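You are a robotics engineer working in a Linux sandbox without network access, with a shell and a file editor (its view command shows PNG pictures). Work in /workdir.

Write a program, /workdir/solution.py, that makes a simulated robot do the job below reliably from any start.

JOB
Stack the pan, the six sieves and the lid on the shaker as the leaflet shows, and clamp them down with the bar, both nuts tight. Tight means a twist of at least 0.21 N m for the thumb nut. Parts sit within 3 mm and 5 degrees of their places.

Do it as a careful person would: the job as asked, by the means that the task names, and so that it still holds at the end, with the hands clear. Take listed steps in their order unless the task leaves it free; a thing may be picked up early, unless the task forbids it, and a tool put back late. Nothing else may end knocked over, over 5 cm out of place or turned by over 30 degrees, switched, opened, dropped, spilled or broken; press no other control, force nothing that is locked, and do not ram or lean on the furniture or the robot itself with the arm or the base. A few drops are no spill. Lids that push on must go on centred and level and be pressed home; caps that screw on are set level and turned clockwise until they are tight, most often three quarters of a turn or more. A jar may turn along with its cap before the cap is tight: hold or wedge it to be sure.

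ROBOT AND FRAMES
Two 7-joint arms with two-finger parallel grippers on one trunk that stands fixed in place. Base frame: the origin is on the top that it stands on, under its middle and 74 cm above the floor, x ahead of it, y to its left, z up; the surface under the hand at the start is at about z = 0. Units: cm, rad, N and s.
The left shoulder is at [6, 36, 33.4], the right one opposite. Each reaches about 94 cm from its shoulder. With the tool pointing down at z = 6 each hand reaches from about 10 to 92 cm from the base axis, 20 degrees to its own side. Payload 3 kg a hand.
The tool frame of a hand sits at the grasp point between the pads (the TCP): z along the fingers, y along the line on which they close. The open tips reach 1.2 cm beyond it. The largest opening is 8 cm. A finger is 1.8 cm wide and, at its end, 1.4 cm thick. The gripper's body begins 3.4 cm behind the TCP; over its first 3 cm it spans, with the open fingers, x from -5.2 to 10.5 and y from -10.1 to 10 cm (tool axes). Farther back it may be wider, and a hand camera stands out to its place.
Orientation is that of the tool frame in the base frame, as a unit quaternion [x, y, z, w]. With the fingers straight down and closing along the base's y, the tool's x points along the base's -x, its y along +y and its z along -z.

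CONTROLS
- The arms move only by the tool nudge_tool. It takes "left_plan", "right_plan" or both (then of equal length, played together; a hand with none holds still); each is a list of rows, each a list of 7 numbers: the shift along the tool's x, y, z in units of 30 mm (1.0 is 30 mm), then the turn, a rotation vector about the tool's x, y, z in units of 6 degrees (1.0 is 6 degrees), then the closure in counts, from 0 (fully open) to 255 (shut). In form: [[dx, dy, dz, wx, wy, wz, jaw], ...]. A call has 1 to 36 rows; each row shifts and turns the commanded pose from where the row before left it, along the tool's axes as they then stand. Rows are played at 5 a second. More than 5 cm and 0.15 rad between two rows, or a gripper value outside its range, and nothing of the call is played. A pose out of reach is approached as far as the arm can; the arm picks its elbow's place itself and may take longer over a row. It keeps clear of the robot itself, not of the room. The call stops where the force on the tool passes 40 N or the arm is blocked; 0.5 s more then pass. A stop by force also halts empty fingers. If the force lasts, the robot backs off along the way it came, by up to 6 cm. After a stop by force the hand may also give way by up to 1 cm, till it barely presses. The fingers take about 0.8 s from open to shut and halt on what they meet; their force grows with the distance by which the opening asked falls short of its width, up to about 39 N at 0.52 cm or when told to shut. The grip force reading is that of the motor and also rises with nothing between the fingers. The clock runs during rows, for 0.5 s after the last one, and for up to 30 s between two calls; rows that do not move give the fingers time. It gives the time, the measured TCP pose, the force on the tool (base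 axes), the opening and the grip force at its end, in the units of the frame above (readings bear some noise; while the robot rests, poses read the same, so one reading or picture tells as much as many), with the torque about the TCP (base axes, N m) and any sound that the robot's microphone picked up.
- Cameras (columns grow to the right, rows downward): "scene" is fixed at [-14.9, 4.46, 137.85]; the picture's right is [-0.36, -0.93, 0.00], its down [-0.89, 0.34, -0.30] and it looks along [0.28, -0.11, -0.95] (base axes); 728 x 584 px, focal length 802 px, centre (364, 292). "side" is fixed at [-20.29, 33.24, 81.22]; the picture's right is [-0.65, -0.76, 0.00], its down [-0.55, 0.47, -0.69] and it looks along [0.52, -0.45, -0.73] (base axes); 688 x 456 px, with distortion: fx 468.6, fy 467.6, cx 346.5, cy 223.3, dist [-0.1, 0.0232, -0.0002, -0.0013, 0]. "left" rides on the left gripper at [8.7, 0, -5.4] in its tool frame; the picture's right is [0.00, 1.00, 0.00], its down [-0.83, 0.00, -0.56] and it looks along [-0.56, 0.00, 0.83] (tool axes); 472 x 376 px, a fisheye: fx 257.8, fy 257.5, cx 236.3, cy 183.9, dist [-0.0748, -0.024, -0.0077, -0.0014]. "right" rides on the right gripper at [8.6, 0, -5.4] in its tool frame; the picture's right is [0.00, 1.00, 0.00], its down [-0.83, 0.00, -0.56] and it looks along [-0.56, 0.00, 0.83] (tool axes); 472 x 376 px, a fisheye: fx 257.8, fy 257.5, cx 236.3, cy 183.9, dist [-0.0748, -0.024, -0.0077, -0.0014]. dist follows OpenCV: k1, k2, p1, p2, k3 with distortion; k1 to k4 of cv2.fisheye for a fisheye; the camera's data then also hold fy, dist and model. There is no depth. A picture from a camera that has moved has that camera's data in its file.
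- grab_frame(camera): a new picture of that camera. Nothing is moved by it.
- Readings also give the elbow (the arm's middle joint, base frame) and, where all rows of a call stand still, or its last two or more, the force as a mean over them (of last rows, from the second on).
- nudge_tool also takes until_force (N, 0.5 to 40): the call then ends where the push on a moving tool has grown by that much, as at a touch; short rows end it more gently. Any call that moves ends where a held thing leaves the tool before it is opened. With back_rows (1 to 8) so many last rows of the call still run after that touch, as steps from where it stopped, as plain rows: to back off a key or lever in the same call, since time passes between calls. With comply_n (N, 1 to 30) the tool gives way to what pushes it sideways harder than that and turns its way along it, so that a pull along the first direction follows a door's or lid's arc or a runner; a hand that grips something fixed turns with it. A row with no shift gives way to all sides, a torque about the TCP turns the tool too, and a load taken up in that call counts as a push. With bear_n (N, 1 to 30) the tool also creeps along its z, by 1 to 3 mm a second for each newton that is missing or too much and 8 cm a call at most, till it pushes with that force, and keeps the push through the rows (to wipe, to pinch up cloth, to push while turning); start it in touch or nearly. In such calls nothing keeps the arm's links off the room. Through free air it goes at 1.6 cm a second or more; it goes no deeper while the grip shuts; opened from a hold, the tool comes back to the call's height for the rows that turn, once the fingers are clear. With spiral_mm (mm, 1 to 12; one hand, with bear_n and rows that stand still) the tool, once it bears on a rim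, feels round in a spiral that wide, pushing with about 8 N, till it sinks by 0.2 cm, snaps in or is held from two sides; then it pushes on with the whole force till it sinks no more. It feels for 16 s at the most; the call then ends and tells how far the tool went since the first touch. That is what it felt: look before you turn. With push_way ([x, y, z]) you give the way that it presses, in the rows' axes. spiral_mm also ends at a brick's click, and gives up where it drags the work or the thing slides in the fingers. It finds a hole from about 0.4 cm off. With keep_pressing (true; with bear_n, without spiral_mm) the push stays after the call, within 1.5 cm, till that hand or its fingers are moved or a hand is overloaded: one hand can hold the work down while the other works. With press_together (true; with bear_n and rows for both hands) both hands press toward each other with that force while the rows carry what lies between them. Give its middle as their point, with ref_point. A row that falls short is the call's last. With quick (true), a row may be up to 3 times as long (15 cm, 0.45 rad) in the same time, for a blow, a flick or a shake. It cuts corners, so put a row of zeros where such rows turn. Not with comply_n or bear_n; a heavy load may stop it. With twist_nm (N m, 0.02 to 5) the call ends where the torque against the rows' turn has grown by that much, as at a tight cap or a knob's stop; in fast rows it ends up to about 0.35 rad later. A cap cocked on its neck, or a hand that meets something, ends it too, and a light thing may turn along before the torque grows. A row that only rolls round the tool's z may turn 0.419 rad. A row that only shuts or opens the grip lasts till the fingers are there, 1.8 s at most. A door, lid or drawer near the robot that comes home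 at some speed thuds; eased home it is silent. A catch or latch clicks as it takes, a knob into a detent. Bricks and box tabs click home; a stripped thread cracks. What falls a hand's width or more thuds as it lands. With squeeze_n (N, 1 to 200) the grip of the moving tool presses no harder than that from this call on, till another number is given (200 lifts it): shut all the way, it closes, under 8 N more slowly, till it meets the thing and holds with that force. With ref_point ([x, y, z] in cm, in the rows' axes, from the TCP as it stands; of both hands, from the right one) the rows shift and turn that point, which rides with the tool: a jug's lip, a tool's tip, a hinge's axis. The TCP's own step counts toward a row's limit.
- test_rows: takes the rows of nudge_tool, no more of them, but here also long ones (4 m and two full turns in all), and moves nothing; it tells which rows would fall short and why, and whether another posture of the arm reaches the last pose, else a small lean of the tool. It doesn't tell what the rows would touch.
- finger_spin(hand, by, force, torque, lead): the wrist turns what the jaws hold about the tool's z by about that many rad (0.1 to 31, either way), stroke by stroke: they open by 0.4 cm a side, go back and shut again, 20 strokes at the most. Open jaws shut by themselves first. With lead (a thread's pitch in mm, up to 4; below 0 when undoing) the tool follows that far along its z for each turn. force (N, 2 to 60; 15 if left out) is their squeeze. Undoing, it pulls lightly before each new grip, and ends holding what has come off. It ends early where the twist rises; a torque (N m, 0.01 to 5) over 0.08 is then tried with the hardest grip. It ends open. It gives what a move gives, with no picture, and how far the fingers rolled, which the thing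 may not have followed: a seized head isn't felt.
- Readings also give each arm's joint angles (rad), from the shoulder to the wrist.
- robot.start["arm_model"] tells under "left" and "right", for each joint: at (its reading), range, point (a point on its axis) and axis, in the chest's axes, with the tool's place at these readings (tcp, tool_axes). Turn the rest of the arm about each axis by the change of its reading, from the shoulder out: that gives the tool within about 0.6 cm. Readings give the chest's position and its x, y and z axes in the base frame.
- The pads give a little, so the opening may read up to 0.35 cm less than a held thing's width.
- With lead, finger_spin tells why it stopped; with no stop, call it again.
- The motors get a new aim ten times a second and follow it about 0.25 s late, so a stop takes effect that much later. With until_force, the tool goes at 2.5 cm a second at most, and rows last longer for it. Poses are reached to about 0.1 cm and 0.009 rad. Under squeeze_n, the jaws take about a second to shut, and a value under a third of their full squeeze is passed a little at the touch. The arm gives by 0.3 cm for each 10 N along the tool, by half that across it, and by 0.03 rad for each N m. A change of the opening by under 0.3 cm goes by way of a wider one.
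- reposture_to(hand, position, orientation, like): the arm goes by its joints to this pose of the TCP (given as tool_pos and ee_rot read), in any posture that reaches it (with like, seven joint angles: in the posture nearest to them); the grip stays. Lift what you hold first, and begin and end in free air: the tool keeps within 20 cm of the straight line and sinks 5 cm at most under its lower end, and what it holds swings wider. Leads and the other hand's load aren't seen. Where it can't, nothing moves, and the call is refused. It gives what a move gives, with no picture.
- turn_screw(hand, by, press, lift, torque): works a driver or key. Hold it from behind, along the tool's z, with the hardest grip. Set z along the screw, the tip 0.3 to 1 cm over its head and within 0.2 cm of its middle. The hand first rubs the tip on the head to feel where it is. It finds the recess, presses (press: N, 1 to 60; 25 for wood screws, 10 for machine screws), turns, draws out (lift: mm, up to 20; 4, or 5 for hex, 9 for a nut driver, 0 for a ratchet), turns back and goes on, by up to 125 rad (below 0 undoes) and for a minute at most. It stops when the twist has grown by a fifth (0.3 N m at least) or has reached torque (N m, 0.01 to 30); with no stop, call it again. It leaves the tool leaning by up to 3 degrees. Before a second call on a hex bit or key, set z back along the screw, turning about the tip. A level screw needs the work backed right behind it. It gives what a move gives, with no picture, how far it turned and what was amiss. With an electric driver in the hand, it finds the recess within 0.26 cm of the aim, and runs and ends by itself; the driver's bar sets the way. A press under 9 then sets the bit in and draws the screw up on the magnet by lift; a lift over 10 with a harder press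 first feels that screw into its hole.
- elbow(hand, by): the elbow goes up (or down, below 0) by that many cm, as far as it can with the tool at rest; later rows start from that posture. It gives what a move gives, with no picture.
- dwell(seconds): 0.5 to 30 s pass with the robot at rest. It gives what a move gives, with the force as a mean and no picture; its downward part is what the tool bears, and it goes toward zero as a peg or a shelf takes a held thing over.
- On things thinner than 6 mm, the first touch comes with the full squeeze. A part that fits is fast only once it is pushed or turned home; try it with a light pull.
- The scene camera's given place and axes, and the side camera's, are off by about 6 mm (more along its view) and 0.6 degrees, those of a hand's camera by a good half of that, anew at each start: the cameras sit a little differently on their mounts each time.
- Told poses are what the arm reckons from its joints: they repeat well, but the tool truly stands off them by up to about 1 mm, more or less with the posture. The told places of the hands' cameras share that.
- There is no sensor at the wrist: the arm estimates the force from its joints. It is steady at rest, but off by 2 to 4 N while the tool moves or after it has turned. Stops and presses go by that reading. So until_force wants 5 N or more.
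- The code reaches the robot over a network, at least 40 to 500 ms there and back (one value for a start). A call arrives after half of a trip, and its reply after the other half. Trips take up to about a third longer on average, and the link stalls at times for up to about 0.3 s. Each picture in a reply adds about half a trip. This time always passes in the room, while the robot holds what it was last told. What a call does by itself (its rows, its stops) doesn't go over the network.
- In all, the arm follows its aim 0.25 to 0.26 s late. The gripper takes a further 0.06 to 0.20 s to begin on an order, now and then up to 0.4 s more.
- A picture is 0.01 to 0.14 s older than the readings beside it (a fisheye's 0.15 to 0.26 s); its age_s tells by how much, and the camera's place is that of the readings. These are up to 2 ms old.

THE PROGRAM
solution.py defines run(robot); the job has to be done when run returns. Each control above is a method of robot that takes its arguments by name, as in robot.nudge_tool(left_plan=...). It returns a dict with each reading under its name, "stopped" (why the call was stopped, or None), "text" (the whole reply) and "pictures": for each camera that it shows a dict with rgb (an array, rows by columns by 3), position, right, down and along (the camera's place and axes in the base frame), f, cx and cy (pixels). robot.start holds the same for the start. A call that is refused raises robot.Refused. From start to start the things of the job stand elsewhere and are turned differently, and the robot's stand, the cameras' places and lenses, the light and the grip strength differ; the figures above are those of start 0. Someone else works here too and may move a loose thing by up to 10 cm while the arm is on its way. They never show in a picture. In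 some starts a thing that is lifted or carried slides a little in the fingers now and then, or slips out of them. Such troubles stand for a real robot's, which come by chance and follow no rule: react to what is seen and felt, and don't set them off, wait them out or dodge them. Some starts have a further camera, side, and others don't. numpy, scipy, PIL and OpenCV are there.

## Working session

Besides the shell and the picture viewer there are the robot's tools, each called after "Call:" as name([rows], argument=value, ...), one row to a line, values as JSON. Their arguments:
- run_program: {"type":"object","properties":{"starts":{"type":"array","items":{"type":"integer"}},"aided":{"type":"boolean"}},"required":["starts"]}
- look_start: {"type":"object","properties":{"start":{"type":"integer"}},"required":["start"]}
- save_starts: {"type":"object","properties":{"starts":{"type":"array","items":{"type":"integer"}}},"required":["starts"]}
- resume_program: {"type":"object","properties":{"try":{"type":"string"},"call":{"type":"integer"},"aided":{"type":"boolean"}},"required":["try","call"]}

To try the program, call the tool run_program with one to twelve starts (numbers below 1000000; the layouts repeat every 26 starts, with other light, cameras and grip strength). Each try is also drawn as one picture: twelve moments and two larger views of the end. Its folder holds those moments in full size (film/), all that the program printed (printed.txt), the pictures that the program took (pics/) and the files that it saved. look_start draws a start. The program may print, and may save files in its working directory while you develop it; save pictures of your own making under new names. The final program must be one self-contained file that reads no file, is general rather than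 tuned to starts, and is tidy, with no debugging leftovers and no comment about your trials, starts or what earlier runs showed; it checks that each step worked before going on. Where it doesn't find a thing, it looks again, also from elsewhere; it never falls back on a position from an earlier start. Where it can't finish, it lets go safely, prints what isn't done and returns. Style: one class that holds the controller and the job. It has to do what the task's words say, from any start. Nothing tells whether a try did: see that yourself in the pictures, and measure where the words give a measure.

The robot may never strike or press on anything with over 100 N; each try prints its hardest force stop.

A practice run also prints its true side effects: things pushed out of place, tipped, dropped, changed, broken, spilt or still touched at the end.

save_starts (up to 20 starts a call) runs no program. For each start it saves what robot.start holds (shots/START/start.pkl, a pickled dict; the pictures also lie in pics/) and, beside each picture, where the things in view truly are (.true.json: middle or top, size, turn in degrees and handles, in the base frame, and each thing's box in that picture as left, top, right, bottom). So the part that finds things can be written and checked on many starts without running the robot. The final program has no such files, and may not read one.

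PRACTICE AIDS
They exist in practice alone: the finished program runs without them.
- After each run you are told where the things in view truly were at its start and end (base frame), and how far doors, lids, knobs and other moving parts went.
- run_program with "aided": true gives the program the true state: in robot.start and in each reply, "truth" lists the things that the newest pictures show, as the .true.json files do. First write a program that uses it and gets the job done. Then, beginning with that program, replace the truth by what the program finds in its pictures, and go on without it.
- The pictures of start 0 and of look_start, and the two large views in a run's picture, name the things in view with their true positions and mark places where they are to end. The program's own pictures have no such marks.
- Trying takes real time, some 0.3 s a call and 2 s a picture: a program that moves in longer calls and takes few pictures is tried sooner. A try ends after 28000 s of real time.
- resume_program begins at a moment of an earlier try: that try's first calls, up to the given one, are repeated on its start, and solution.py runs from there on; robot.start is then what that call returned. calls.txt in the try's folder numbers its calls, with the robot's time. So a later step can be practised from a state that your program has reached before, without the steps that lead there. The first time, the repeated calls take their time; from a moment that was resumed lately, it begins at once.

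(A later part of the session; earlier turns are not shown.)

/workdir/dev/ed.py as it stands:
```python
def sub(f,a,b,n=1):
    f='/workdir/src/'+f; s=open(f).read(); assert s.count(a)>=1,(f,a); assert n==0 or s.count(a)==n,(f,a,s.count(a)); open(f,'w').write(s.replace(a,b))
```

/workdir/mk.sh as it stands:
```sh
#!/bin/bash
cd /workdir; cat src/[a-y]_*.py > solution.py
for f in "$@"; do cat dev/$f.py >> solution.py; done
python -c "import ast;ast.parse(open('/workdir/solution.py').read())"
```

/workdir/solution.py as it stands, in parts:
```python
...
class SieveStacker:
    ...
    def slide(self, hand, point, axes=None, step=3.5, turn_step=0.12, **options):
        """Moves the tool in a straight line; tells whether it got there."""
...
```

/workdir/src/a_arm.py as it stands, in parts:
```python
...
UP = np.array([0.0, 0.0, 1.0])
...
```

Call:
resume_program(try="049_start174", call=297)

```text
start 174: the program ran to its end; ended at 667 s after 47 calls; force stops 2, the hardest at 40 N; side effects: none; picture: runs/050_start174/film.png
truly, at the start (base frame, cm): catch pan middle [21.3, -1.7, 1.4], turned -115.0 degrees; purple sieve middle [29.3, 35.8, 1.3], turned -97.0 degrees; blue sieve middle [16.4, 19.5, 1.3], turned -149.0 degrees; green sieve middle [20.6, -11.4, 1.3], turned 75.0 degrees; yellow sieve middle [50.8, 49.4, 1.3], turned -85.0 degrees; orange sieve middle [27.3, 50.5, 1.3], turned 129.0 degrees; red sieve middle [35.0, 1.7, 1.3], turned 34.0 degrees; sieve lid middle [37.9, -10.1, 1.6], turned -44.0 degrees; clamp bar middle [43.5, 15.9, 0.6], turned -77.0 degrees; thumb nut middle [48.6, -17.6, 0.9], turned 62.0 degrees; thumb nut middle [25.1, -21.8, 0.9], turned -19.0 degrees; bar rest middle [43.0, 40.0, 0.7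], turned -90.0 degrees; leaflet middle [61.2, 16.2, 13.3], turned -86.0 degrees; iron powder tin middle [65.0, -28.5, 4.5], turned -96.0 degrees
truly, at the end (base frame, cm): catch pan middle [31.0, 16.5, 6.8], turned 178.0 degrees; purple sieve middle [31.0, 16.6, 8.9], turned -114.0 degrees; blue sieve middle [31.0, 16.5, 10.9], turned -158.0 degrees; green sieve middle [31.0, 16.5, 12.9], turned 126.0 degrees; yellow sieve middle [30.9, 16.5, 14.9], turned 161.0 degrees; orange sieve middle [30.9, 16.5, 16.9], turned 70.0 degrees; red sieve middle [30.9, 16.5, 18.9], turned -24.0 degrees; sieve lid middle [31.0, 16.5, 21.2], turned -170.0 degrees; clamp bar middle [44.4, 15.8, 0.6], turned -78.0 degrees; thumb nut middle [48.6, -17.6, 0.9], turned 62.0 degrees; thumb nut middle [25.1, -21.8, 0.9], turned -19.0 degrees; leaflet middle [61.2, 16.2, 13.3], turned -86.0 degrees; bar rest middle [43.0, 40.0, 0.7], turned -90.0 degrees
pos [44.32 12.52  2.62] [-0.1, 2.5, 3.9] [44.24 -0.62  2.6 ] [0.1, 2.5, 8.5] None
pos [44.13 -0.71  2.62] [-1.6, 1.0, 4.1] [44.32 11.36  2.59] [-0.8, -1.9, 6.4] None
pos [44.28 11.3   2.61] [-1.2, 1.4, 7.3] [44.27 -0.59  2.6 ] [0.2, 4.2, 9.1] None
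pos [44.19 -0.65  2.61] [-2.6, 1.1, 6.5] [44.32 11.47  2.62] [-1.1, -0.3, 8.1] None
pos [44.32 11.46  2.62] [-2.2, 2.8, 5.0] [44.44 -0.49  2.61] [0.3, 4.8, 5.3] None
pos [44.49 -0.57  2.63] [-1.6, 1.6, 4.5] [44.24 11.29  2.61] [-1.6, -2.0, 4.3] None
STOP stopped in row 22 (left hand): the force on the tool passed its limit at 40 N (the reading 30 nudge [44.19, 0.47, 2.62]
bear [44.11 11.23  2.63] 0 [44.19  0.47  2.62] [-1.8, 1.0, -1.0] stopped in row 22 (left hand): the force on the tool passed its limit at 40 N (the readings are from after the stop); the commanded pose is now the measured one
bear [44.22  0.45  2.61] 0 [44.33 11.4   2.6 ] [0.4, -3.2, 7.4] None
bear [44.25 11.4   2.61] 0 [44.28 -0.5   2.61] [0.7, 0.4, 6.1] None
bear [44.15 -0.46  2.62] 0 [44.43 11.56  2.58] [-0.2, -3.6, 8.2] None
STOP stopped in row 7 (left hand): the force on the tool passed its limit at 40 N (the readings 42 nudge [44.31, 9.13, 2.62]
bear [44.41 11.71  2.6 ] 0 [44.31  9.13  2.62] [1.3, 0.6, 1.1] stopped in row 7 (left hand): the force on the tool passed its limit at 40 N (the readings are from after the stop); the commanded pose is now the measured one
bear [44.34  9.12  2.63] 0 [44.35 11.31  2.6 ] [-2.1, -4.5, 7.9] None
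```

```bash
cd /workdir; ls runs/050_start174 runs/050_start174/film; grep -n "bear_n" src/*.py
```

```text
runs/050_start174:
calls.txt
film
film.png
moves.txt
pics
printed.txt
solution.py

runs/050_start174/film:
00_0s.png
01_23s.png
02_45s.png
03_102s.png
04_133s.png
05_167s.png
06_212s.png
07_269s.png
08_333s.png
09_437s.png
10_541s.png
11_667s.png
src/p_job.py:35:        self.slide(hand, self.aim[hand][0] + way["pull"], step=0.55, bear_n=8)
```

View /workdir/runs/050_start174/film.png

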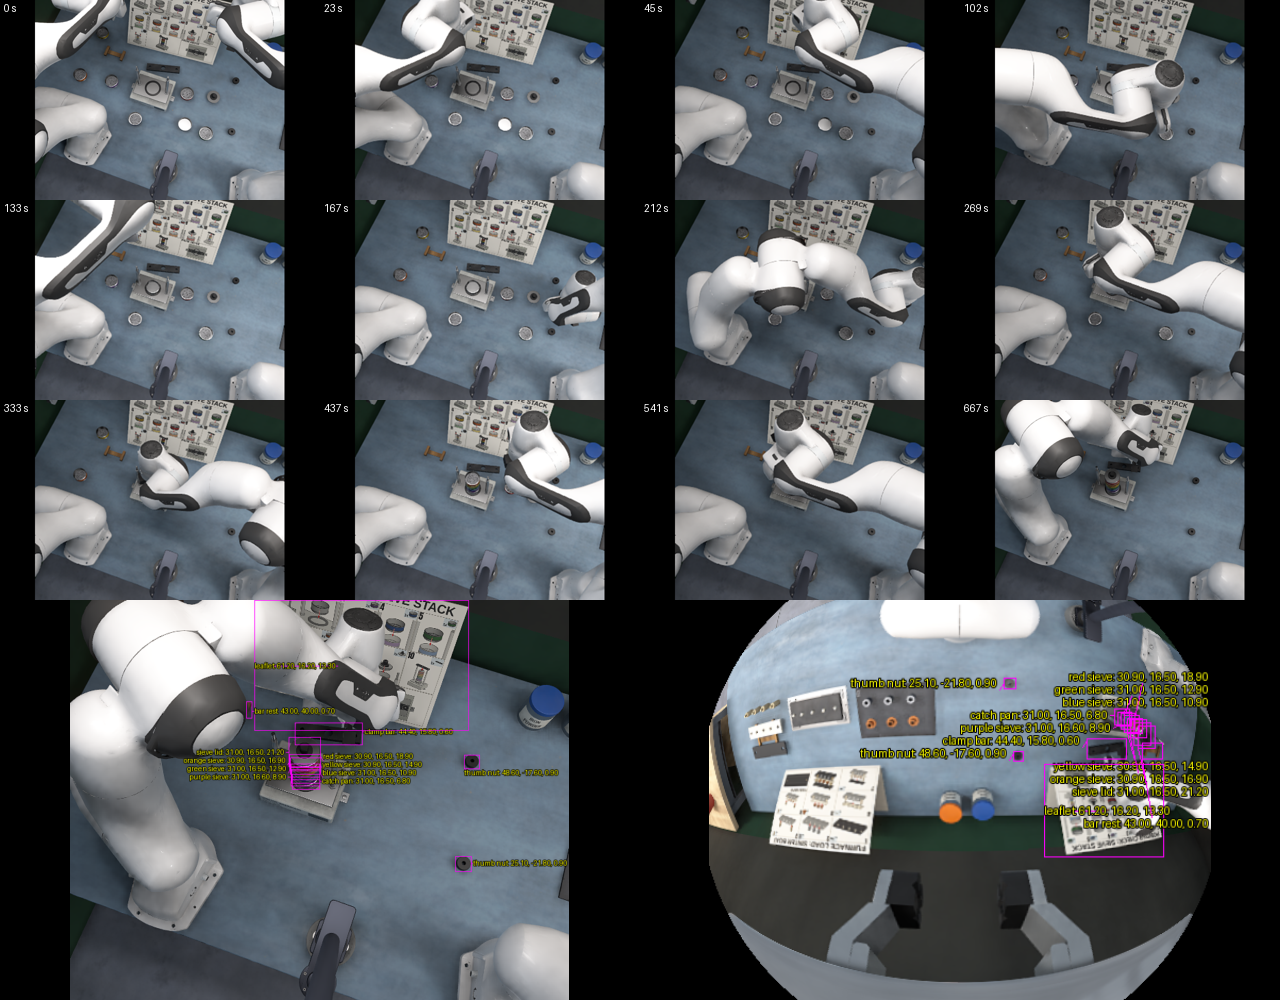

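```bash
cd /workdir/dev; cat > e2.py <<'E'
from ed import sub
sub('p_job.py','''        self.slide(hand, self.aim[hand][0] + way["pull"], step=0.55, bear_n=8)
''','''        self.slide(hand, self.aim[hand][0] - 0.25 * UP)
        self.slide(hand, self.aim[hand][0] + way["pull"], step=0.55)
''')
E
python e2.py; cd ..; ./mk.sh; cat src/a_arm.py src/c_see.py; awk 'length>128' solution.py | wc -l; python -m pyflakes solution.py 2>&1 | head
```

```text
"""Stack the pan, the six sieves and the lid on the shaker and clamp them down.

Lengths are in cm, angles in rad, places in the base frame unless a name says otherwise.
"""
from itertools import chain, islice, product

import cv2
import numpy as np
from scipy.optimize import least_squares
from scipy.sparse.csgraph import dijkstra
from scipy.spatial.transform import Rotation

# ---------------------------------------------------------------- the arms

HANDS = ("left", "right")
OTHER = {"left": "right", "right": "left"}
UP = np.array([0.0, 0.0, 1.0])
SHOULDER = {"left": np.array([6.0, 36.0, 33.4]), "right": np.array([6.0, -36.0, 33.4])}
MIRROR = {"left": np.array([-1.0, 1, -1, 1, -1, 1, -1]), "right": np.ones(7)}
UPPER_ARM = np.array([8.25, 0.0, 31.6])
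FOREARM = np.array([-8.25, 0.0, 38.4])
WRIST_TO_TCP = np.array([-8.8, 0.0, 20.7])
JOINT_LOW = np.array([-2.862, -1.728, -2.862, 0.62, -2.862, -0.576, -3.648])
JOINT_HIGH = np.array([2.862, 1.728, 2.862, 3.037, 2.862, 3.124, 2.077])
JOINT_SPARE = np.array([0.27, 0.27, 0.27, 0.1, 0.27, 0.2, 0.27])

# Balls (x, y, z, radius) that cover each link, in that link's frame, and the gap that each link keeps.
LINK_BALLS = [np.array(balls, float) for balls in (
    [(0, 0, -14, 5.7), (0, -3, -7, 5.9), (0, -8, 0, 7.4)],
    [(0, 8, 0, 7.4), (0, 0, 0, 5.7), (0, 3, 7, 5.9), (0, 0, 14, 5.7), (0, 0, 20, 5.6)],
    [(2, 1.5, 25, 5.8), (5, 4, 29, 5.8), (8.25, 5.5, 31.6, 6)],
    [(0, -5.5, 0, 6), (0, 0, 0, 5.6), (-4, -3.5, 4, 5.8), (-8.25, 0, 10, 5.6)],
    [(0, 0, -24, 6.6), (0, 1, -20, 6.4), (0, 5, -16, 5), (0, 7.5, -11, 4.6), (0, 8, -6, 5.2), (0, 8.2, 0, 6.9)],
    [(0, -1.3, 0, 5.3), (0, 3.6, 0, 5.2), (-8.8, 0, -4, 4.6), (-8.8, 0, 0, 4.6), (-8.8, 0, 4, 4.5),
     (-4.4, -2.1, -3.6, 3.6), (-4.4, -2.1, 1.8, 3.6), (-4.4, 1.5, -3.6, 3.6), (-4.4, 1.5, 1.8, 3.6)])]
LINK_GAP = (0.0, 2.0, 3.5, 3.5, 1.0, 0.7, 0.6)
HAND_BALLS = np.array([(0, y, -5.2, 1.9) for y in np.linspace(-8.6, 8.6, 9)]
                      + [(0, y, -9.4, 3.0) for y in np.linspace(-7.6, 7.6, 5)]
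                      + [(0, 0, -14, 4.5), (0, 6.8, -13, 2.8), (0, -6.8, -13, 2.8), (9, 0, -6.9, 1.9), (5.5, 0, -8.3, 1.6)]
                      + [(-3.7, y, z, 1.6) for y in (-0.5, 0.5) for z in (-6, -8)])
# The room round the arms' feet that the robot keeps free by itself.
FOOT_BALLS = np.array([(x, y, z, r) for y in (36, -36)
                       for x, z, r in ((6, 1, 10.8), (6, 6.5, 10.8), (6, 12, 10.9), (-3, 2, 11.5))])
PARKED = np.array([0, -0.8, 0, 1.6, 0, 2.34, 0])
# A finger's half width, its thickness and how far it reaches beyond the TCP.
FINGER = np.array([0.9, 1.4, 1.2])
FINGER_GAP, SELF_GAP, OTHER_GAP, ROUTE_GAP, ROUTE_FLOOR = 0.25, 1.5, 2.0, 1.5, 4.5


def rot_z(angle):
    c, s = np.cos(angle), np.sin(angle)
    o = np.zeros_like(c)
    return np.stack([c, -s, o, s, c, o, o, o, o + 1], -1).reshape(np.shape(angle) + (3, 3))


def rot_y(angle):
    c, s = np.cos(angle), np.sin(angle)
    o = np.zeros_like(c)
    return np.stack([c, o, s, o, o + 1, o, -s, o, c], -1).reshape(np.shape(angle) + (3, 3))


def rot_vec(vector):
    return Rotation.from_rotvec(vector).as_matrix()


def turn_between(axes, goal):
    """The rotation vector, in base axes, that takes axes to goal."""
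    return Rotation.from_matrix(goal @ np.swapaxes(axes, -1, -2)).as_rotvec()


def tool_axes(yaw, lean=0.0):
    """Fingers down and the camera looking along yaw; with lean the fingers point that way too."""
    return rot_z(yaw) @ rot_y(np.pi - lean)


def link_frames(hand, q):
    """Origin and axes of each link for joint angles q (..., 7); the last frame is the tool's."""
    q = np.asarray(q, float) * MIRROR[hand]
    origin, axes, frames = SHOULDER[hand] + 0 * q[..., :3], np.eye(3), []
    offsets = {3: UPPER_ARM, 4: FOREARM, 6: WRIST_TO_TCP}
    for j in range(7):
        if j in offsets:
            origin = origin + axes @ offsets[j]
        axes = axes @ (rot_y if j % 2 else rot_z)(q[..., j])
        frames.append((origin, axes))
    return frames


def tool_pose(hand, q):
    return link_frames(hand, q)[-1]


def within_limits(q, at_rest=False):
    """Whether the joints keep off their ends; a posture that the arm is sent to must keep farther off."""
    spare = JOINT_SPARE if at_rest else JOINT_SPARE / 2
    return ((q > JOINT_LOW + spare) & (q < JOINT_HIGH - spare)).all(-1)


def postures(hand, point, axes):
    """Joint angles that put the tool at this pose, sampled over the last joint's range."""
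    q7 = np.linspace(JOINT_LOW[6], JOINT_HIGH[6], 160) * MIRROR[hand][6]
    wrist_axes = axes @ rot_z(-q7)
    back = SHOULDER[hand] - point + wrist_axes @ WRIST_TO_TCP
    upper, fore = np.linalg.norm(UPPER_ARM), np.linalg.norm(FOREARM)
    bend = ((back ** 2).sum(1) - upper ** 2 - fore ** 2) / (2 * upper * fore)
    q4 = (np.arccos(np.clip(bend, -1, 1)) + np.arctan2(UPPER_ARM[0], UPPER_ARM[2])
          - np.arctan2(FOREARM[0], FOREARM[2]))
    back4 = -FOREARM - rot_y(-q4) @ UPPER_ARM
    back6 = np.einsum("nji,nj->ni", wrist_axes, back)
    swing = back4[:, 2] / np.hypot(back6[:, 0], back6[:, 2])
    found = []
    for wrist_side in (1, -1):
        q6 = wrist_side * np.arccos(np.clip(swing, -1, 1)) - np.arctan2(back6[:, 0], back6[:, 2])
        q6 = (q6 + 1.87) % (2 * np.pi) - 1.87
        back5 = np.einsum("nij,nj->ni", rot_y(q6), back6)
        q5 = np.arctan2(back4[:, 1], back4[:, 0]) - np.arctan2(back5[:, 1], back5[:, 0])
        q5 = (q5 + np.pi) % (2 * np.pi) - np.pi
        m = wrist_axes @ rot_y(-q6) @ rot_z(-q5) @ rot_y(-q4)
        for s in (1, -1):
            q = np.stack([np.arctan2(s * m[:, 1, 2], s * m[:, 0, 2]), s * np.arccos(np.clip(m[:, 2, 2], -1, 1)),
                          np.arctan2(s * m[:, 2, 1], -s * m[:, 2, 0]), q4, q5, q6, q7], 1) * MIRROR[hand]
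            found.append(q[(abs(bend) < 1) & (abs(swing) < 1) & within_limits(q)])
    return np.concatenate(found)


def strain(q):
    """How awkward a posture is: twisted, stretched or near the end of a joint's range."""
    room = np.minimum(q - JOINT_LOW, JOINT_HIGH - q) - JOINT_SPARE
    return (q ** 2) @ [0.1, 0.05, 0.5, 0, 0.4, 0, 0.02] + (12 * np.maximum(0.25 - room, 0) ** 2).sum(-1)


def follow(hand, q, shift, turn=(0, 0, 0), steps=8):
    """The postures (steps + 1, n, 7) that arms at q (n, 7) pass when their tool moves in a straight line."""
    path = [np.array(q, float)]
    start, start_axes = tool_pose(hand, path[0])
    for k in range(1, steps + 1):
        q = path[-1]
        goal, goal_axes = start + np.multiply(shift, k / steps), rot_vec(np.multiply(turn, k / steps)) @ start_axes
        for _ in range(2):
            frames = link_frames(hand, q)
            tcp, axes = frames[-1]
            spin = np.stack([a[..., 1 if j % 2 else 2] * MIRROR[hand][j] for j, (_, a) in enumerate(frames)], 1)
            lever = tcp[:, None] - np.stack([o for o, _ in frames], 1)
            jacobian = np.concatenate([np.cross(spin, lever) / 100, spin], 2)
            error = np.concatenate([(goal - tcp) / 100, turn_between(axes, goal_axes)], 1)
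            gram = np.swapaxes(jacobian, 1, 2) @ jacobian + 1e-6 * np.eye(6)
            q = q + (jacobian @ np.linalg.solve(gram, error[..., None]))[..., 0]
        path.append(q)


def hand_balls(opening):
    fingers = [(0, s * (opening / 2 + out), z, r) for s in (1, -1) for out, z, r in ((0.7, 0.3, 0.9), (1.4, -2.2, 1.2))]
    return np.r_[HAND_BALLS, fingers]


def arm_balls(hand, q, tool_balls):
    """Centres (..., n, 3), radii and link numbers of the balls that cover an arm and what rides on its tool."""
    links = [balls * [1, MIRROR[hand][0], 1, 1] for balls in LINK_BALLS] + [tool_balls]
    centres = [o[..., None, :] + b[:, :3] @ np.swapaxes(a, -1, -2) for (o, a), b in zip(link_frames(hand, q), links)]
    return (np.concatenate(centres, -2), np.concatenate([b[:, 3] for b in links]),
            np.concatenate([np.full(len(b), j) for j, b in enumerate(links)]))


def solid(centre, half=(0, 0, 0), rounding=0.0, axes=np.eye(3)):
    """An obstacle: a box with rounded edges, which may shrink to a rod or a ball."""
    return np.r_[centre, half, rounding, np.ravel(axes)]


def distance(points, solids):
    """From each point (..., 3) to the nearest of the solids."""
    nearest = np.full(points.shape[:-1], np.inf)
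    for s in solids:
        out = np.maximum(abs((points - s[:3]) @ s[7:].reshape(3, 3)) - s[3:6], 0)
        nearest = np.minimum(nearest, np.sqrt(np.einsum("...i,...i", out, out)) - s[6])
    return nearest


def ball_gaps(centres, radii, others, other_radii):
    """The narrowest gap between the balls (..., n, 3) and the other balls (..., m, 3)."""
    square = ((centres ** 2).sum(-1)[..., None] + (others ** 2).sum(-1)[..., None, :]
              - 2 * centres @ np.swapaxes(others, -1, -2))
    return ((np.sqrt(np.maximum(square, 0)) - other_radii).min(-1) - radii).min(-1)


def back_along(way, point, axes, length=np.inf):
    """The pose that lies so far back along a way from the pose at its end."""
    share = min(1.0, length / np.linalg.norm(way["back"]))
    return point + share * way["back"], rot_vec(share * way["turn"]) @ axes


# ---------------------------------------------------------------- the cameras

# The map of the bench on which things are spotted.
CELL = 0.25
MAP = np.moveaxis(np.mgrid[-8:72:CELL, -70:106:CELL], 0, 2)
# The strength of an edge that only half counts.
FAINT = 0.04
# How far a hand's camera may be off, as a shift and a turn: on its mount, and through the arm in any one posture.
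MOUNT_DOUBT = np.array([0.25, 0.25, 0.4, 0.005, 0.005, 0.005])
ARM_DOUBT = np.array([0.04, 0.04, 0.04, 0.0015, 0.0015, 0.0015])


def as_view(picture):
    """A picture as the camera data, colours and edges that the functions below work on."""
    rgb = picture["rgb"].astype(np.float32)
    height, width = rgb.shape[:2]
    red, green, blue = np.moveaxis(rgb, 2, 0)
    view = dict(origin=np.array(picture["position"], float), model=picture.get("model"), dist=picture.get("dist"),
                axes=np.stack([picture["right"], picture["down"], picture["along"]], 1),
                focal=np.array([picture["f"], picture.get("fy", picture["f"])]),
                centre=np.array([picture["cx"], picture["cy"]]), usable=np.zeros((height, width), np.float32), rgb=rgb,
                plain=np.dstack([(red + green + blue) / 3, 1.5 * (blue - red), 1.5 * (green - (red + blue) / 2)]))
    view["edges"] = edge_tensor(view["plain"])
    view["usable"][2:-2, 2:-2] = 1
    if view["model"] == "fisheye":
        v, u = np.mgrid[:height, :width]
        view["usable"] *= (np.hypot(u - width / 2, v - height / 2) < 0.48 * width) & (v < 0.9 * height)
    return view


def edge_tensor(plain):
    """The products of a picture's slopes along its columns and rows, against the brightness round about."""
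    plain = cv2.GaussianBlur(plain, (0, 0), 0.6)
    level = cv2.GaussianBlur(plain[..., 0], (0, 0), 4)[..., None] + 12
    du, dv = np.gradient(plain, axis=1) / level, np.gradient(plain, axis=0) / level
    return np.dstack([(du * du).sum(2), (du * dv).sum(2), (dv * dv).sum(2)])


def softened(view):
    """The view with wider edges, for coarse searches."""
    return dict(view, edges=cv2.GaussianBlur(view["edges"], (0, 0), 1.0))


def remounted(view, mount):
    """The view with its camera shifted and turned on its mount (six numbers, in the camera's axes)."""
    return dict(view, origin=view["origin"] + view["axes"] @ mount[:3], axes=view["axes"] @ rot_vec(mount[3:]))


def project(view, points):
    """Pixels of points (..., 3); those behind the camera or far aside fall outside the picture."""
    local = (points - view["origin"]) @ view["axes"]
    k, aside = view["dist"], np.hypot(local[..., 0], local[..., 1]) + 1e-9
    angle = np.arctan2(aside, local[..., 2])
    if view["model"] == "fisheye":
        a2 = angle * angle
        flat = local[..., :2] * (angle * (1 + a2 * (k[0] + a2 * (k[1] + a2 * (k[2] + a2 * k[3])))) / aside)[..., None]
    else:
        flat = local[..., :2] / np.maximum(local[..., 2:], 1e-3)
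        if k is not None:
            r2 = np.minimum((flat ** 2).sum(-1, keepdims=True), 4)
            flat = (flat * (1 + r2 * (k[0] + r2 * (k[1] + r2 * k[4])) + 2 * (flat @ [k[3], k[2]])[..., None])
                    + r2 * [k[3], k[2]])
    return np.where(angle[..., None] < 1.2, view["centre"] + view["focal"] * flat, -100)


def sample(image, pixels, method=cv2.INTER_LINEAR):
    grid = pixels.astype(np.float32).reshape(len(pixels), -1, 2)
    return cv2.remap(image, grid, None, method).reshape(pixels.shape[:-1] + image.shape[2:])


def in_picture(view, points):
    return sample(view["usable"], project(view, points)) > 0.99


def sight_room(view, point, solids):
    """How much of the bench round a point shows past the solids, as a radius; below zero the point is hidden."""
    share = np.linspace(1, 3 / np.linalg.norm(point - view["origin"]), 80)
    return (distance(view["origin"] + share[:, None] * (point - view["origin"]), solids) / share).min()


def on_sight(view, point, height):
    """Where the line of sight to a point passes that height."""
    sight = point - view["origin"]
    return point + sight * (height - point[2]) / sight[2]


def at_height(xy, z):
    return np.concatenate([xy, np.broadcast_to(z, np.shape(xy)[:-1])[..., None]], -1)


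def kernel_grid(reach):
    steps = np.arange(-round(reach / CELL), round(reach / CELL) + 1) * CELL
    return np.meshgrid(steps, steps, indexing="ij")


def mean_over(image, shape):
    """For each cell of a map, the mean of the map over a shape centred there."""
    return cv2.filter2D(image, -1, (shape / shape.sum()).astype(np.float32), borderType=cv2.BORDER_CONSTANT)


def find_ring(view):
    """How well the best dark ring on a colourless plate shows, and its middle."""
    pixels = project(view, at_height(MAP, RING_TOP))
    grey, usable = np.log(sample(view["rgb"], pixels) + 8).mean(2), sample(view["usable"], pixels)
    x, y = kernel_grid(5)
    radius, sector = np.hypot(x, y), np.floor((np.arctan2(y, x) / np.pi + 1) * 4) % 8
    contrast = []
    for k in range(8):
        inside, ring, outside = (mean_over(grey, (sector == k) & (radius > low) & (radius < high))
                                 for low, high in ((1.4, 2.4), (2.8, 3.4), (3.8, 4.6)))
        contrast.append(np.minimum(inside, outside) - ring)
    score = np.sort(contrast, 0)[1:4].mean(0) * (mean_over(usable, radius < 5) > 0.99)
    best = np.unravel_index(score.argmax(), score.shape)
    return float(score[best]), MAP[best].copy()
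0
python3.13: No module named pyflakes
```

```bash
cd /workdir; cat > dev/unused.py <<'E'
import ast,re,collections
src=open('/workdir/solution.py').read(); t=ast.parse(src)
words=collections.Counter(re.findall(r'\w+',src))
names=set()
for n in ast.walk(t):
    if isinstance(n,(ast.FunctionDef,ast.ClassDef)): names.add(n.name)
    if isinstance(n,ast.alias): names.add(n.asname or n.name)
for n in t.body:
    if isinstance(n,ast.Assign):
        for x in ast.walk(n.targets[0]):
            if isinstance(x,ast.Name): names.add(x.id)
print('unused',[n for n in names if words[n]<2])
for f in ast.walk(t):
    if isinstance(f,ast.FunctionDef):
        st={x.id for x in ast.walk(f) if isinstance(x,ast.Name) and isinstance(x.ctx,ast.Store)}|{a.arg for a in f.args.args}
        ld={x.id for x in ast.walk(f) if isinstance(x,ast.Name) and isinstance(x.ctx,ast.Load)}
        u=st-ld-{'_','self'}
        if u: print(f.name,u)
print(max(map(len,src.split('\n'))),len(src.split('\n')))
E
python dev/unused.py
```

```text
unused ['least_squares', '__init__']
127 1727
```

```bash
cd /workdir; sed -i '/^from scipy.optimize import least_squares$/d' src/a_arm.py; ./mk.sh; python dev/unused.py; python -c "import solution"; rm -rf src_bak5; cp -r src src_bak5
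```

```text
unused ['__init__']
127 1726
```

Call:
run_program(starts=[204,200,195,197,182,184,186,188,190,192,194,207])

```text
start 204: the program ran to its end; ended at 1366 s after 454 calls; force stops 0; side effects: none; picture: runs/051_start204/film.png
truly, at the start (base frame, cm): catch pan middle [31.0, 13.0, 1.4], turned -7.0 degrees; purple sieve middle [34.8, 46.4, 1.3], turned -31.0 degrees; blue sieve middle [10.4, 62.3, 1.3], turned 179.0 degrees; green sieve middle [15.6, 21.7, 1.3], turned 66.0 degrees; yellow sieve middle [18.7, 61.7, 1.3], turned -81.0 degrees; orange sieve middle [11.4, 48.6, 1.3], turned -134.0 degrees; red sieve middle [46.0, 4.3, 1.3], turned 17.0 degrees; sieve lid middle [25.9, 1.1, 1.6], turned 144.0 degrees; clamp bar middle [44.7, 66.6, 1.5], turned 46.0 degrees; thumb nut middle [39.1, 33.2, 0.9], turned -77.0 degrees; thumb nut middle [36.8, 26.2, 0.9], turned -52.0 degrees; iron powder tin middle [60.0, -13.5, 4.5], turned -96.0 degrees
truly, at the end (base frame, cm): catch pan middle [26.0, 31.5, 6.8], turned 8.0 degrees; purple sieve middle [26.0, 31.5, 8.9], turned 179.0 degrees; blue sieve middle [26.0, 31.4, 10.9], turned -121.0 degrees; green sieve middle [26.0, 31.5, 12.9], turned -13.0 degrees; yellow sieve middle [26.0, 31.6, 14.9], turned -126.0 degrees; orange sieve middle [26.0, 31.6, 16.9], turned 170.0 degrees; red sieve middle [26.0, 31.6, 18.9], turned 68.0 degrees; sieve lid middle [26.0, 31.5, 21.1], turned 153.0 degrees; clamp bar middle [26.0, 31.5, 21.5], turned 90.0 degrees; thumb nut middle [26.0, 37.7, 23.0], turned 155.0 degrees; thumb nut middle [26.0, 25.3, 23.0], turned 52.0 degrees
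The stack is built and clamped.

start 200: the program ran to its end; ended at 1202 s after 416 calls; force stops 0; side effects: none; picture: runs/051_start200/film.png
truly, at the start (base frame, cm): catch pan middle [21.3, -1.7, 1.4], turned -115.0 degrees; purple sieve middle [29.3, 35.8, 1.3], turned -97.0 degrees; blue sieve middle [16.4, 19.5, 1.3], turned -149.0 degrees; green sieve middle [20.6, -11.4, 1.3], turned 75.0 degrees; yellow sieve middle [50.8, 49.4, 1.3], turned -85.0 degrees; orange sieve middle [27.3, 50.5, 1.3], turned 129.0 degrees; red sieve middle [35.0, 1.7, 1.3], turned 34.0 degrees; sieve lid middle [37.9, -10.1, 1.6], turned -44.0 degrees; clamp bar middle [43.5, 15.9, 0.6], turned -77.0 degrees; thumb nut middle [48.6, -17.6, 0.9], turned 62.0 degrees; thumb nut middle [25.1, -21.8, 0.9], turned -19.0 degrees; bar rest middle [43.0, 40.0, 0.7], turned -90.0 degrees; leaflet middle [61.2, 16.2, 13.3], turned -86.0 degrees
truly, at the end (base frame, cm): catch pan middle [31.0, 16.6, 6.8], turned -90.0 degrees; purple sieve middle [31.0, 16.5, 8.9], turned -4.0 degrees; blue sieve middle [31.1, 16.5, 10.9], turned -24.0 degrees; green sieve middle [31.2, 16.5, 12.9], turned 130.0 degrees; yellow sieve middle [31.2, 16.5, 14.9], turned 161.0 degrees; orange sieve middle [31.2, 16.6, 16.9], turned 74.0 degrees; red sieve middle [31.1, 16.6, 18.9], turned -95.0 degrees; sieve lid middle [31.1, 16.5, 21.2], turned 67.0 degrees; clamp bar middle [31.0, 16.4, 21.5], turned -90.0 degrees; thumb nut middle [31.0, 10.3, 23.0], turned 108.0 degrees; thumb nut middle [31.0, 22.7, 23.0], turned 63.0 degrees
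The sieve slipped out of the right hand.
The stack is built and clamped.

start 195: the program ran to its end; ended at 978 s after 352 calls; force stops 0; side effects: none; picture: runs/051_start195/film.png
truly, at the start (base frame, cm): catch pan middle [32.5, -21.0, 1.4], turned 61.0 degrees; purple sieve middle [16.8, 22.0, 1.3], turned 84.0 degrees; blue sieve middle [43.6, 56.2, 1.3], turned -149.0 degrees; green sieve middle [11.3, -6.2, 1.3], turned 84.0 degrees; yellow sieve middle [20.3, 58.6, 1.3], turned -7.0 degrees; orange sieve middle [30.5, 42.1, 1.3], turned -24.0 degrees; red sieve middle [14.5, 10.1, 1.3], turned -126.0 degrees; sieve lid middle [27.4, -5.7, 1.6], turned 50.0 degrees; clamp bar middle [48.4, 35.4, 0.6], turned -89.0 degrees; thumb nut middle [48.8, -17.4, 0.9], turned -132.0 degrees; thumb nut middle [21.9, -15.2, 0.9], turned 49.0 degrees; leaflet middle [62.0, 14.3, 13.3], turned -91.0 degrees
truly, at the end (base frame, cm): catch pan middle [31.1, 16.5, 6.8], turned -5.0 degrees; purple sieve middle [31.1, 16.4, 8.9], turned 90.0 degrees; blue sieve middle [31.0, 16.5, 10.9], turned 113.0 degrees; green sieve middle [31.0, 16.6, 12.9], turned -151.0 degrees; yellow sieve middle [31.0, 16.6, 14.9], turned -166.0 degrees; orange sieve middle [31.0, 16.6, 16.9], turned -48.0 degrees; red sieve middle [31.0, 16.5, 18.9], turned -72.0 degrees; sieve lid middle [31.0, 16.6, 21.1], turned 60.0 degrees; clamp bar middle [31.0, 16.5, 21.6], turned 90.0 degrees; thumb nut middle [31.0, 22.7, 23.0], turned -131.0 degrees; thumb nut middle [31.0, 10.3, 23.0], turned -11.0 degrees
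The stack is built and clamped.

start 197: the program ran to its end; ended at 1139 s after 453 calls; force stops 0; side effects: none; picture: runs/051_start197/film.png
truly, at the start (base frame, cm): catch pan middle [37.8, 15.9, 1.4], turned 64.0 degrees; purple sieve middle [15.1, 48.6, 1.3], turned 119.0 degrees; blue sieve middle [11.6, 73.2, 1.3], turned -28.0 degrees; green sieve middle [55.5, 16.7, 1.3], turned 116.0 degrees; yellow sieve middle [37.0, 80.6, 1.3], turned 127.0 degrees; orange sieve middle [20.5, 59.7, 1.3], turned -154.0 degrees; red sieve middle [26.4, 33.9, 1.3], turned -126.0 degrees; sieve lid middle [15.3, 16.0, 1.6], turned -82.0 degrees; clamp bar middle [34.7, 66.0, 0.6], turned 116.0 degrees; thumb nut middle [44.7, 44.3, 0.9], turned 27.0 degrees; thumb nut middle [42.3, 32.8, 0.9], turned -131.0 degrees; iron powder tin middle [65.0, 1.5, 4.5], turned -96.0 degrees; bronze powder tin middle [66.0, -9.0, 4.5], turned -81.0 degrees
truly, at the end (base frame, cm): catch pan middle [31.0, 46.5, 6.8], turned 96.0 degrees; purple sieve middle [31.0, 46.5, 8.9], turned 139.0 degrees; blue sieve middle [31.0, 46.5, 10.9], turned -88.0 degrees; green sieve middle [30.9, 46.6, 12.9], turned -29.0 degrees; yellow sieve middle [31.0, 46.5, 14.9], turned -68.0 degrees; orange sieve middle [31.0, 46.5, 16.9], turned 101.0 degrees; red sieve middle [31.0, 46.6, 18.9], turned -145.0 degrees; sieve lid middle [31.0, 46.5, 21.2], turned -52.0 degrees; clamp bar middle [31.0, 46.6, 21.5], turned 90.0 degrees; thumb nut middle [31.0, 52.7, 23.0], turned -30.0 degrees; thumb nut middle [31.0, 40.3, 23.0], turned -111.0 degrees
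The stack is built and clamped.

start 182: the program ran to its end; ended at 1080 s after 444 calls; force stops 0; side effects: none; picture: runs/051_start182/film.png
truly, at the start (base frame, cm): catch pan middle [32.6, -46.8, 1.4], turned -172.0 degrees; purple sieve middle [17.5, -12.7, 1.3], turned -68.0 degrees; blue sieve middle [20.3, 15.0, 1.3], turned -123.0 degrees; green sieve middle [21.5, -46.0, 1.3], turned -158.0 degrees; yellow sieve middle [45.4, -12.8, 1.3], turned 29.0 degrees; orange sieve middle [32.2, 19.5, 1.3], turned -123.0 degrees; red sieve middle [27.7, -27.1, 1.3], turned -140.0 degrees; sieve lid middle [45.6, -23.9, 1.6], turned 29.0 degrees; clamp bar middle [39.6, 6.9, 0.6], turned -14.0 degrees; thumb nut middle [17.4, -30.1, 0.9], turned 142.0 degrees; thumb nut middle [57.3, -34.3, 0.9], turned 40.0 degrees; leaflet middle [61.9, -7.8, 13.3], turned -91.0 degrees
truly, at the end (base frame, cm): catch pan middle [30.9, -8.5, 6.8], turned -16.0 degrees; purple sieve middle [30.9, -8.5, 8.9], turned -122.0 degrees; blue sieve middle [30.9, -8.5, 10.9], turned 76.0 degrees; green sieve middle [30.9, -8.5, 12.9], turned 160.0 degrees; yellow sieve middle [30.9, -8.5, 14.9], turned -161.0 degrees; orange sieve middle [31.0, -8.5, 16.9], turned -115.0 degrees; red sieve middle [31.0, -8.5, 18.9], turned -161.0 degrees; sieve lid middle [31.0, -8.5, 21.2], turned 68.0 degrees; clamp bar middle [30.9, -8.6, 21.5], turned -90.0 degrees; thumb nut middle [31.0, -14.7, 23.0], turned 99.0 degrees; thumb nut middle [31.0, -2.3, 23.0], turned -164.0 degrees
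The stack is built and clamped.

start 184: the program ran to its end; ended at 1075 s after 364 calls; force stops 0; side effects: none; picture: runs/051_start184/film.png
truly, at the start (base frame, cm): catch pan middle [22.0, -40.7, 1.4], turned -21.0 degrees; purple sieve middle [16.2, 4.9, 1.3], turned 74.0 degrees; blue sieve middle [20.9, 22.2, 1.3], turned -38.0 degrees; green sieve middle [27.7, -28.6, 1.3], turned 179.0 degrees; yellow sieve middle [34.9, 32.9, 1.3], turned -171.0 degrees; orange sieve middle [31.8, 14.8, 1.3], turned 87.0 degrees; red sieve middle [13.7, -6.8, 1.3], turned 106.0 degrees; sieve lid middle [18.5, -23.8, 1.6], turned -110.0 degrees; clamp bar middle [41.7, 3.3, 0.6], turned -174.0 degrees; thumb nut middle [47.7, -17.3, 0.9], turned 112.0 degrees; thumb nut middle [33.4, -47.3, 0.9], turned 120.0 degrees; leaflet middle [61.9, -6.5, 13.3], turned -90.0 degrees; bar rest middle [43.0, 15.0, 0.7], turned -90.0 degrees
truly, at the end (base frame, cm): catch pan middle [31.0, -8.5, 6.8], turned 10.0 degrees; purple sieve middle [31.0, -8.5, 8.9], turned 5.0 degrees; blue sieve middle [31.0, -8.5, 10.9], turned -89.0 degrees; green sieve middle [31.0, -8.6, 12.9], turned -25.0 degrees; yellow sieve middle [31.0, -8.6, 14.9], turned -132.0 degrees; orange sieve middle [31.0, -8.6, 16.9], turned 111.0 degrees; red sieve middle [31.1, -8.6, 18.9], turned -155.0 degrees; sieve lid middle [31.1, -8.6, 21.2], turned -71.0 degrees; clamp bar middle [31.1, -8.6, 21.5], turned 90.0 degrees; thumb nut middle [31.0, -2.3, 23.0], turned 125.0 degrees; thumb nut middle [31.0, -14.7, 23.0], turned -162.0 degrees
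The stack is built and clamped.

start 186: the program ran to its end; ended at 1024 s after 398 calls; force stops 0; side effects: none; picture: runs/051_start186/film.png
truly, at the start (base frame, cm): catch pan middle [40.5, -22.8, 1.4], turned -67.0 degrees; purple sieve middle [17.9, 8.7, 1.3], turned 122.0 degrees; blue sieve middle [45.6, 5.3, 1.3], turned 78.0 degrees; green sieve middle [18.1, -25.4, 1.3], turned 36.0 degrees; yellow sieve middle [29.5, 22.2, 1.3], turned 144.0 degrees; orange sieve middle [7.2, 13.5, 1.3], turned -2.0 degrees; red sieve middle [29.5, -20.6, 1.3], turned 49.0 degrees; sieve lid middle [40.0, -40.1, 1.6], turned -123.0 degrees; clamp bar middle [49.7, 29.1, 0.6], turned -7.0 degrees; thumb nut middle [22.8, -32.7, 0.9], turned 2.0 degrees; thumb nut middle [52.6, -29.9, 0.9], turned 125.0 degrees; leaflet middle [61.9, -3.5, 13.3], turned -90.0 degrees
truly, at the end (base frame, cm): catch pan middle [30.9, -3.5, 6.8], turned 17.0 degrees; purple sieve middle [31.0, -3.5, 8.9], turned 176.0 degrees; blue sieve middle [31.0, -3.5, 10.9], turned 102.0 degrees; green sieve middle [31.1, -3.5, 12.9], turned 102.0 degrees; yellow sieve middle [31.0, -3.5, 14.9], turned -121.0 degrees; orange sieve middle [31.0, -3.5, 16.9], turned -161.0 degrees; red sieve middle [31.0, -3.5, 18.9], turned 115.0 degrees; sieve lid middle [31.0, -3.5, 21.1], turned -115.0 degrees; clamp bar middle [31.0, -3.4, 21.5], turned 90.0 degrees; thumb nut middle [31.0, -9.7, 23.0], turned -20.0 degrees; thumb nut middle [31.0, 2.7, 23.0], turned 136.0 degrees
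The stack is built and clamped.

start 188: the program ran to its end; ended at 1073 s after 373 calls; force stops 0; side effects: none; picture: runs/051_start188/film.png
truly, at the start (base frame, cm): catch pan middle [30.1, -43.3, 1.4], turned -55.0 degrees; purple sieve middle [12.0, 21.1, 1.3], turned -91.0 degrees; blue sieve middle [20.6, 10.7, 1.3], turned -55.0 degrees; green sieve middle [20.3, -20.1, 1.3], turned -9.0 degrees; yellow sieve middle [46.1, 4.1, 1.3], turned -160.0 degrees; orange sieve middle [32.8, 12.7, 1.3], turned 51.0 degrees; red sieve middle [38.0, -23.2, 1.3], turned -70.0 degrees; sieve lid middle [48.9, -37.2, 1.6], turned 28.0 degrees; clamp bar middle [38.9, 29.9, 1.6], turned -25.0 degrees; thumb nut middle [17.0, -2.0, 0.9], turned 25.0 degrees; thumb nut middle [28.0, -27.0, 0.9], turned 144.0 degrees; leaflet middle [61.9, -3.5, 13.3], turned -90.0 degrees; iron powder tin middle [65.0, -48.5, 4.5], turned -96.0 degrees
truly, at the end (base frame, cm): catch pan middle [31.0, -3.5, 6.8], turned -20.0 degrees; purple sieve middle [31.0, -3.5, 8.9], turned -122.0 degrees; blue sieve middle [31.0, -3.5, 10.9], turned 90.0 degrees; green sieve middle [31.1, -3.5, 12.9], turned 102.0 degrees; yellow sieve middle [31.1, -3.5, 14.9], turned -86.0 degrees; orange sieve middle [31.2, -3.5, 16.9], turned 71.0 degrees; red sieve middle [31.1, -3.5, 18.9], turned -76.0 degrees; sieve lid middle [31.0, -3.5, 21.2], turned 66.0 degrees; clamp bar middle [31.0, -3.6, 21.5], turned -90.0 degrees; thumb nut middle [31.0, -9.7, 23.0], turned 18.0 degrees; thumb nut middle [31.0, 2.7, 23.0], turned 149.0 degrees
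The stack is built and clamped.

start 190: the program ran to its end; ended at 988 s after 365 calls; force stops 0; side effects: none; picture: runs/051_start190/film.png
truly, at the start (base frame, cm): catch pan middle [25.5, -31.7, 1.4], turned 167.0 degrees; purple sieve middle [20.7, -2.9, 1.3], turned -10.0 degrees; blue sieve middle [19.8, 13.3, 1.3], turned 79.0 degrees; green sieve middle [19.8, -19.6, 1.3], turned -156.0 degrees; yellow sieve middle [48.3, 37.0, 1.3], turned 142.0 degrees; orange sieve middle [43.7, 4.9, 1.3], turned -9.0 degrees; red sieve middle [45.4, -12.7, 1.3], turned 80.0 degrees; sieve lid middle [44.9, -25.6, 1.6], turned -170.0 degrees; clamp bar middle [35.0, 27.4, 1.5], turned 142.0 degrees; thumb nut middle [41.7, -2.7, 0.9], turned -90.0 degrees; thumb nut middle [34.7, -13.1, 0.9], turned -140.0 degrees; leaflet middle [60.8, 7.0, 13.3], turned -90.0 degrees; iron powder tin middle [65.0, -38.5, 4.5], turned -96.0 degrees; bronze powder tin middle [66.0, -49.0, 4.5], turned -81.0 degrees; bar rest middle [28.0, 33.8, 0.7], turned -53.0 degrees
truly, at the end (base frame, cm): catch pan middle [31.0, 6.5, 6.8], turned -141.0 degrees; purple sieve middle [31.0, 6.5, 8.9], turned -65.0 degrees; blue sieve middle [31.0, 6.6, 10.9], turned 133.0 degrees; green sieve middle [31.0, 6.6, 12.9], turned -90.0 degrees; yellow sieve middle [31.1, 6.5, 14.9], turned 117.0 degrees; orange sieve middle [31.2, 6.6, 16.9], turned 12.0 degrees; red sieve middle [31.2, 6.5, 18.9], turned 11.0 degrees; sieve lid middle [31.1, 6.5, 21.1], turned -134.0 degrees; clamp bar middle [31.0, 6.5, 21.5], turned 90.0 degrees; thumb nut middle [31.0, 0.3, 23.0], turned 154.0 degrees; thumb nut middle [31.0, 12.7, 23.0], turned 172.0 degrees
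The stack is built and clamped.

start 192: the program ran to its end; ended at 924 s after 382 calls; force stops 0; side effects: none; picture: runs/051_start192/film.png
truly, at the start (base frame, cm): catch pan middle [38.6, -9.8, 1.4], turned 7.0 degrees; purple sieve middle [44.2, 1.1, 1.3], turned 41.0 degrees; blue sieve middle [22.3, 20.1, 1.3], turned 121.0 degrees; green sieve middle [45.6, 16.9, 1.3], turned 147.0 degrees; yellow sieve middle [5.7, 19.6, 1.3], turned 32.0 degrees; orange sieve middle [38.4, 45.9, 1.3], turned -28.0 degrees; red sieve middle [36.7, -30.4, 1.3], turned -25.0 degrees; sieve lid middle [14.2, -0.7, 1.6], turned 136.0 degrees; clamp bar middle [52.6, 39.0, 0.6], turned 67.0 degrees; thumb nut middle [8.8, -10.9, 0.9], turned 89.0 degrees; thumb nut middle [49.3, -18.0, 0.9], turned 12.0 degrees; bar rest middle [43.0, 30.0, 0.7], turned -90.0 degrees; leaflet middle [61.9, 6.5, 13.3], turned -90.0 degrees
truly, at the end (base frame, cm): catch pan middle [31.1, 6.5, 6.8], turned 59.0 degrees; purple sieve middle [31.1, 6.4, 8.9], turned 18.0 degrees; blue sieve middle [31.2, 6.5, 10.9], turned 83.0 degrees; green sieve middle [31.2, 6.4, 12.9], turned 108.0 degrees; yellow sieve middle [31.1, 6.4, 14.9], turned 58.0 degrees; orange sieve middle [31.1, 6.4, 16.9], turned -37.0 degrees; red sieve middle [31.1, 6.4, 18.9], turned 11.0 degrees; sieve lid middle [31.1, 6.4, 21.1], turned -127.0 degrees; clamp bar middle [31.1, 6.4, 21.5], turned 90.0 degrees; thumb nut middle [31.0, 0.3, 23.0], turned -113.0 degrees; thumb nut middle [31.0, 12.7, 23.0], turned -112.0 degrees
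The stack is built and clamped.

start 194: the program ran to its end; ended at 1026 s after 379 calls; force stops 0; side effects: none; picture: runs/051_start194/film.png
truly, at the start (base frame, cm): catch pan middle [26.1, -20.2, 1.4], turned 173.0 degrees; purple sieve middle [39.8, 1.5, 1.3], turned 155.0 degrees; blue sieve middle [12.9, 3.1, 1.3], turned -114.0 degrees; green sieve middle [25.1, -9.7, 1.3], turned -85.0 degrees; yellow sieve middle [41.4, 46.1, 1.3], turned 61.0 degrees; orange sieve middle [20.7, 25.3, 1.3], turned -179.0 degrees; red sieve middle [36.6, -11.1, 1.3], turned 111.0 degrees; sieve lid middle [15.9, -24.1, 1.6], turned 134.0 degrees; clamp bar middle [28.6, 35.1, 1.3], turned 175.0 degrees; thumb nut middle [33.3, -23.4, 0.9], turned -9.0 degrees; thumb nut middle [44.4, -21.8, 0.9], turned 130.0 degrees; leaflet middle [56.9, 6.5, 13.3], turned -90.0 degrees; iron powder tin middle [60.0, -38.5, 4.5], turned -96.0 degrees
truly, at the end (base frame, cm): catch pan middle [25.9, 6.5, 6.8], turned -88.0 degrees; purple sieve middle [25.9, 6.4, 8.9], turned -17.0 degrees; blue sieve middle [25.9, 6.4, 10.9], turned 146.0 degrees; green sieve middle [25.9, 6.4, 12.9], turned -64.0 degrees; yellow sieve middle [26.0, 6.5, 14.9], turned -23.0 degrees; orange sieve middle [26.0, 6.5, 16.9], turned -9.0 degrees; red sieve middle [26.1, 6.5, 18.9], turned 162.0 degrees; sieve lid middle [26.0, 6.5, 21.1], turned 134.0 degrees; clamp bar middle [25.9, 6.4, 21.5], turned 90.0 degrees; thumb nut middle [26.0, 0.3, 23.0], turned 13.0 degrees; thumb nut middle [26.0, 12.7, 23.0], turned 90.0 degrees
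The stack is built and clamped.

start 207: the program ran to its end; ended at 1113 s after 398 calls; force stops 1, the hardest at 40 N; side effects: none; picture: runs/051_start207/film.png
truly, at the start (base frame, cm): catch pan middle [21.0, -12.7, 1.4], turned -78.0 degrees; purple sieve middle [39.2, -0.9, 1.3], turned 169.0 degrees; blue sieve middle [10.8, 15.2, 1.3], turned 160.0 degrees; green sieve middle [13.4, -25.1, 1.3], turned -16.0 degrees; yellow sieve middle [21.7, 19.7, 1.3], turned -51.0 degrees; orange sieve middle [11.8, -1.5, 1.3], turned -146.0 degrees; red sieve middle [40.3, -37.0, 1.3], turned 143.0 degrees; sieve lid middle [36.1, -10.3, 1.6], turned 51.0 degrees; clamp bar middle [28.3, 41.7, 1.4], turned -88.0 degrees; thumb nut middle [21.4, -32.9, 0.9], turned -103.0 degrees; thumb nut middle [22.3, -20.2, 0.9], turned -125.0 degrees; iron powder tin middle [60.0, -43.5, 4.5], turned -96.0 degrees; leaflet middle [56.5, 3.3, 13.3], turned -90.0 degrees
truly, at the end (base frame, cm): catch pan middle [26.0, 1.5, 6.8], turned -58.0 degrees; purple sieve middle [25.9, 1.5, 8.9], turned -167.0 degrees; blue sieve middle [25.9, 1.4, 10.9], turned 79.0 degrees; green sieve middle [25.9, 1.5, 12.9], turned -45.0 degrees; yellow sieve middle [25.8, 1.5, 14.9], turned -132.0 degrees; orange sieve middle [25.9, 1.4, 16.9], turned -133.0 degrees; red sieve middle [25.8, 1.4, 18.9], turned -103.0 degrees; sieve lid middle [25.9, 1.4, 21.2], turned 72.0 degrees; clamp bar middle [26.0, 1.5, 21.6], turned -90.0 degrees; thumb nut middle [26.0, -4.7, 23.0], turned -116.0 degrees; thumb nut middle [26.0, 7.7, 23.0], turned -156.0 degrees
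The stack is built and clamped.
```

```bash
cd /workdir/runs; head -c 1200 051_start207/calls.txt; echo; grep -n -B4 -A3 "40 N" 051_start207/calls.txt | cut -c1-400; grep -h "twist_nm" 051_start207/calls.txt | cut -c1-400; ls 051_start207 051_start207/pics | head -20
```

```text
1 2.2 s reposture_to
2 4.8 s reposture_to
3 5.1 s grab_frame
4 11.4 s reposture_to
5 11.7 s grab_frame
6 15.7 s reposture_to
7 19.6 s reposture_to
8 19.9 s grab_frame
9 22.1 s reposture_to
10 22.4 s grab_frame
11 24.8 s reposture_to
12 25.1 s grab_frame
13 30.1 s reposture_to
14 32.4 s reposture_to
15 34.0 s nudge_tool
16 34.2 s grab_frame
17 36.0 s nudge_tool
18 36.2 s grab_frame
19 38.3 s nudge_tool
20 41.2 s reposture_to
21 43.8 s reposture_to
22 45.7 s reposture_to
23 47.5 s reposture_to
24 47.8 s grab_frame
25 50.7 s reposture_to
26 51.0 s grab_frame
27 53.7 s reposture_to
28 53.9 s grab_frame
29 56.8 s reposture_to
30 57.1 s grab_frame
31 59.7 s reposture_to
32 61.7 s reposture_to
33 63.2 s nudge_tool
34 63.5 s grab_frame
35 65.0 s nudge_tool
36 65.2 s grab_frame
37 67.3 s nudge_tool
38 100.5 s reposture_to
39 102.7 s reposture_to
40 104.8 s reposture_to
41 106.0 s nudge_tool
42 106.2 s grab_frame
43 110.8 s nudge_tool
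44 111.1 s grab_frame
45 114.6 s nudge_tool
46 117.0 s nudge_tool
47 118.8 s nudge_tool
48 120.4 s nudge_tool
49 122.6 s nudge_tool
50 124.8 s reposture_to
51 126.9 s reposture_to
52 128.7 s nudge_tool
53 128.9 s grab_frame
54 130.4 s nudge_tool
55 131.4 s nudg
051_start207:
calls.txt
film
film.png
pics
printed.txt
solution.py

051_start207/pics:
000_left.json
000_left.png
000_right.json
000_right.png
000_scene.json
000_scene.png
000_side.json
000_side.png
003_scene.json
003_scene.png
006_left.json
```

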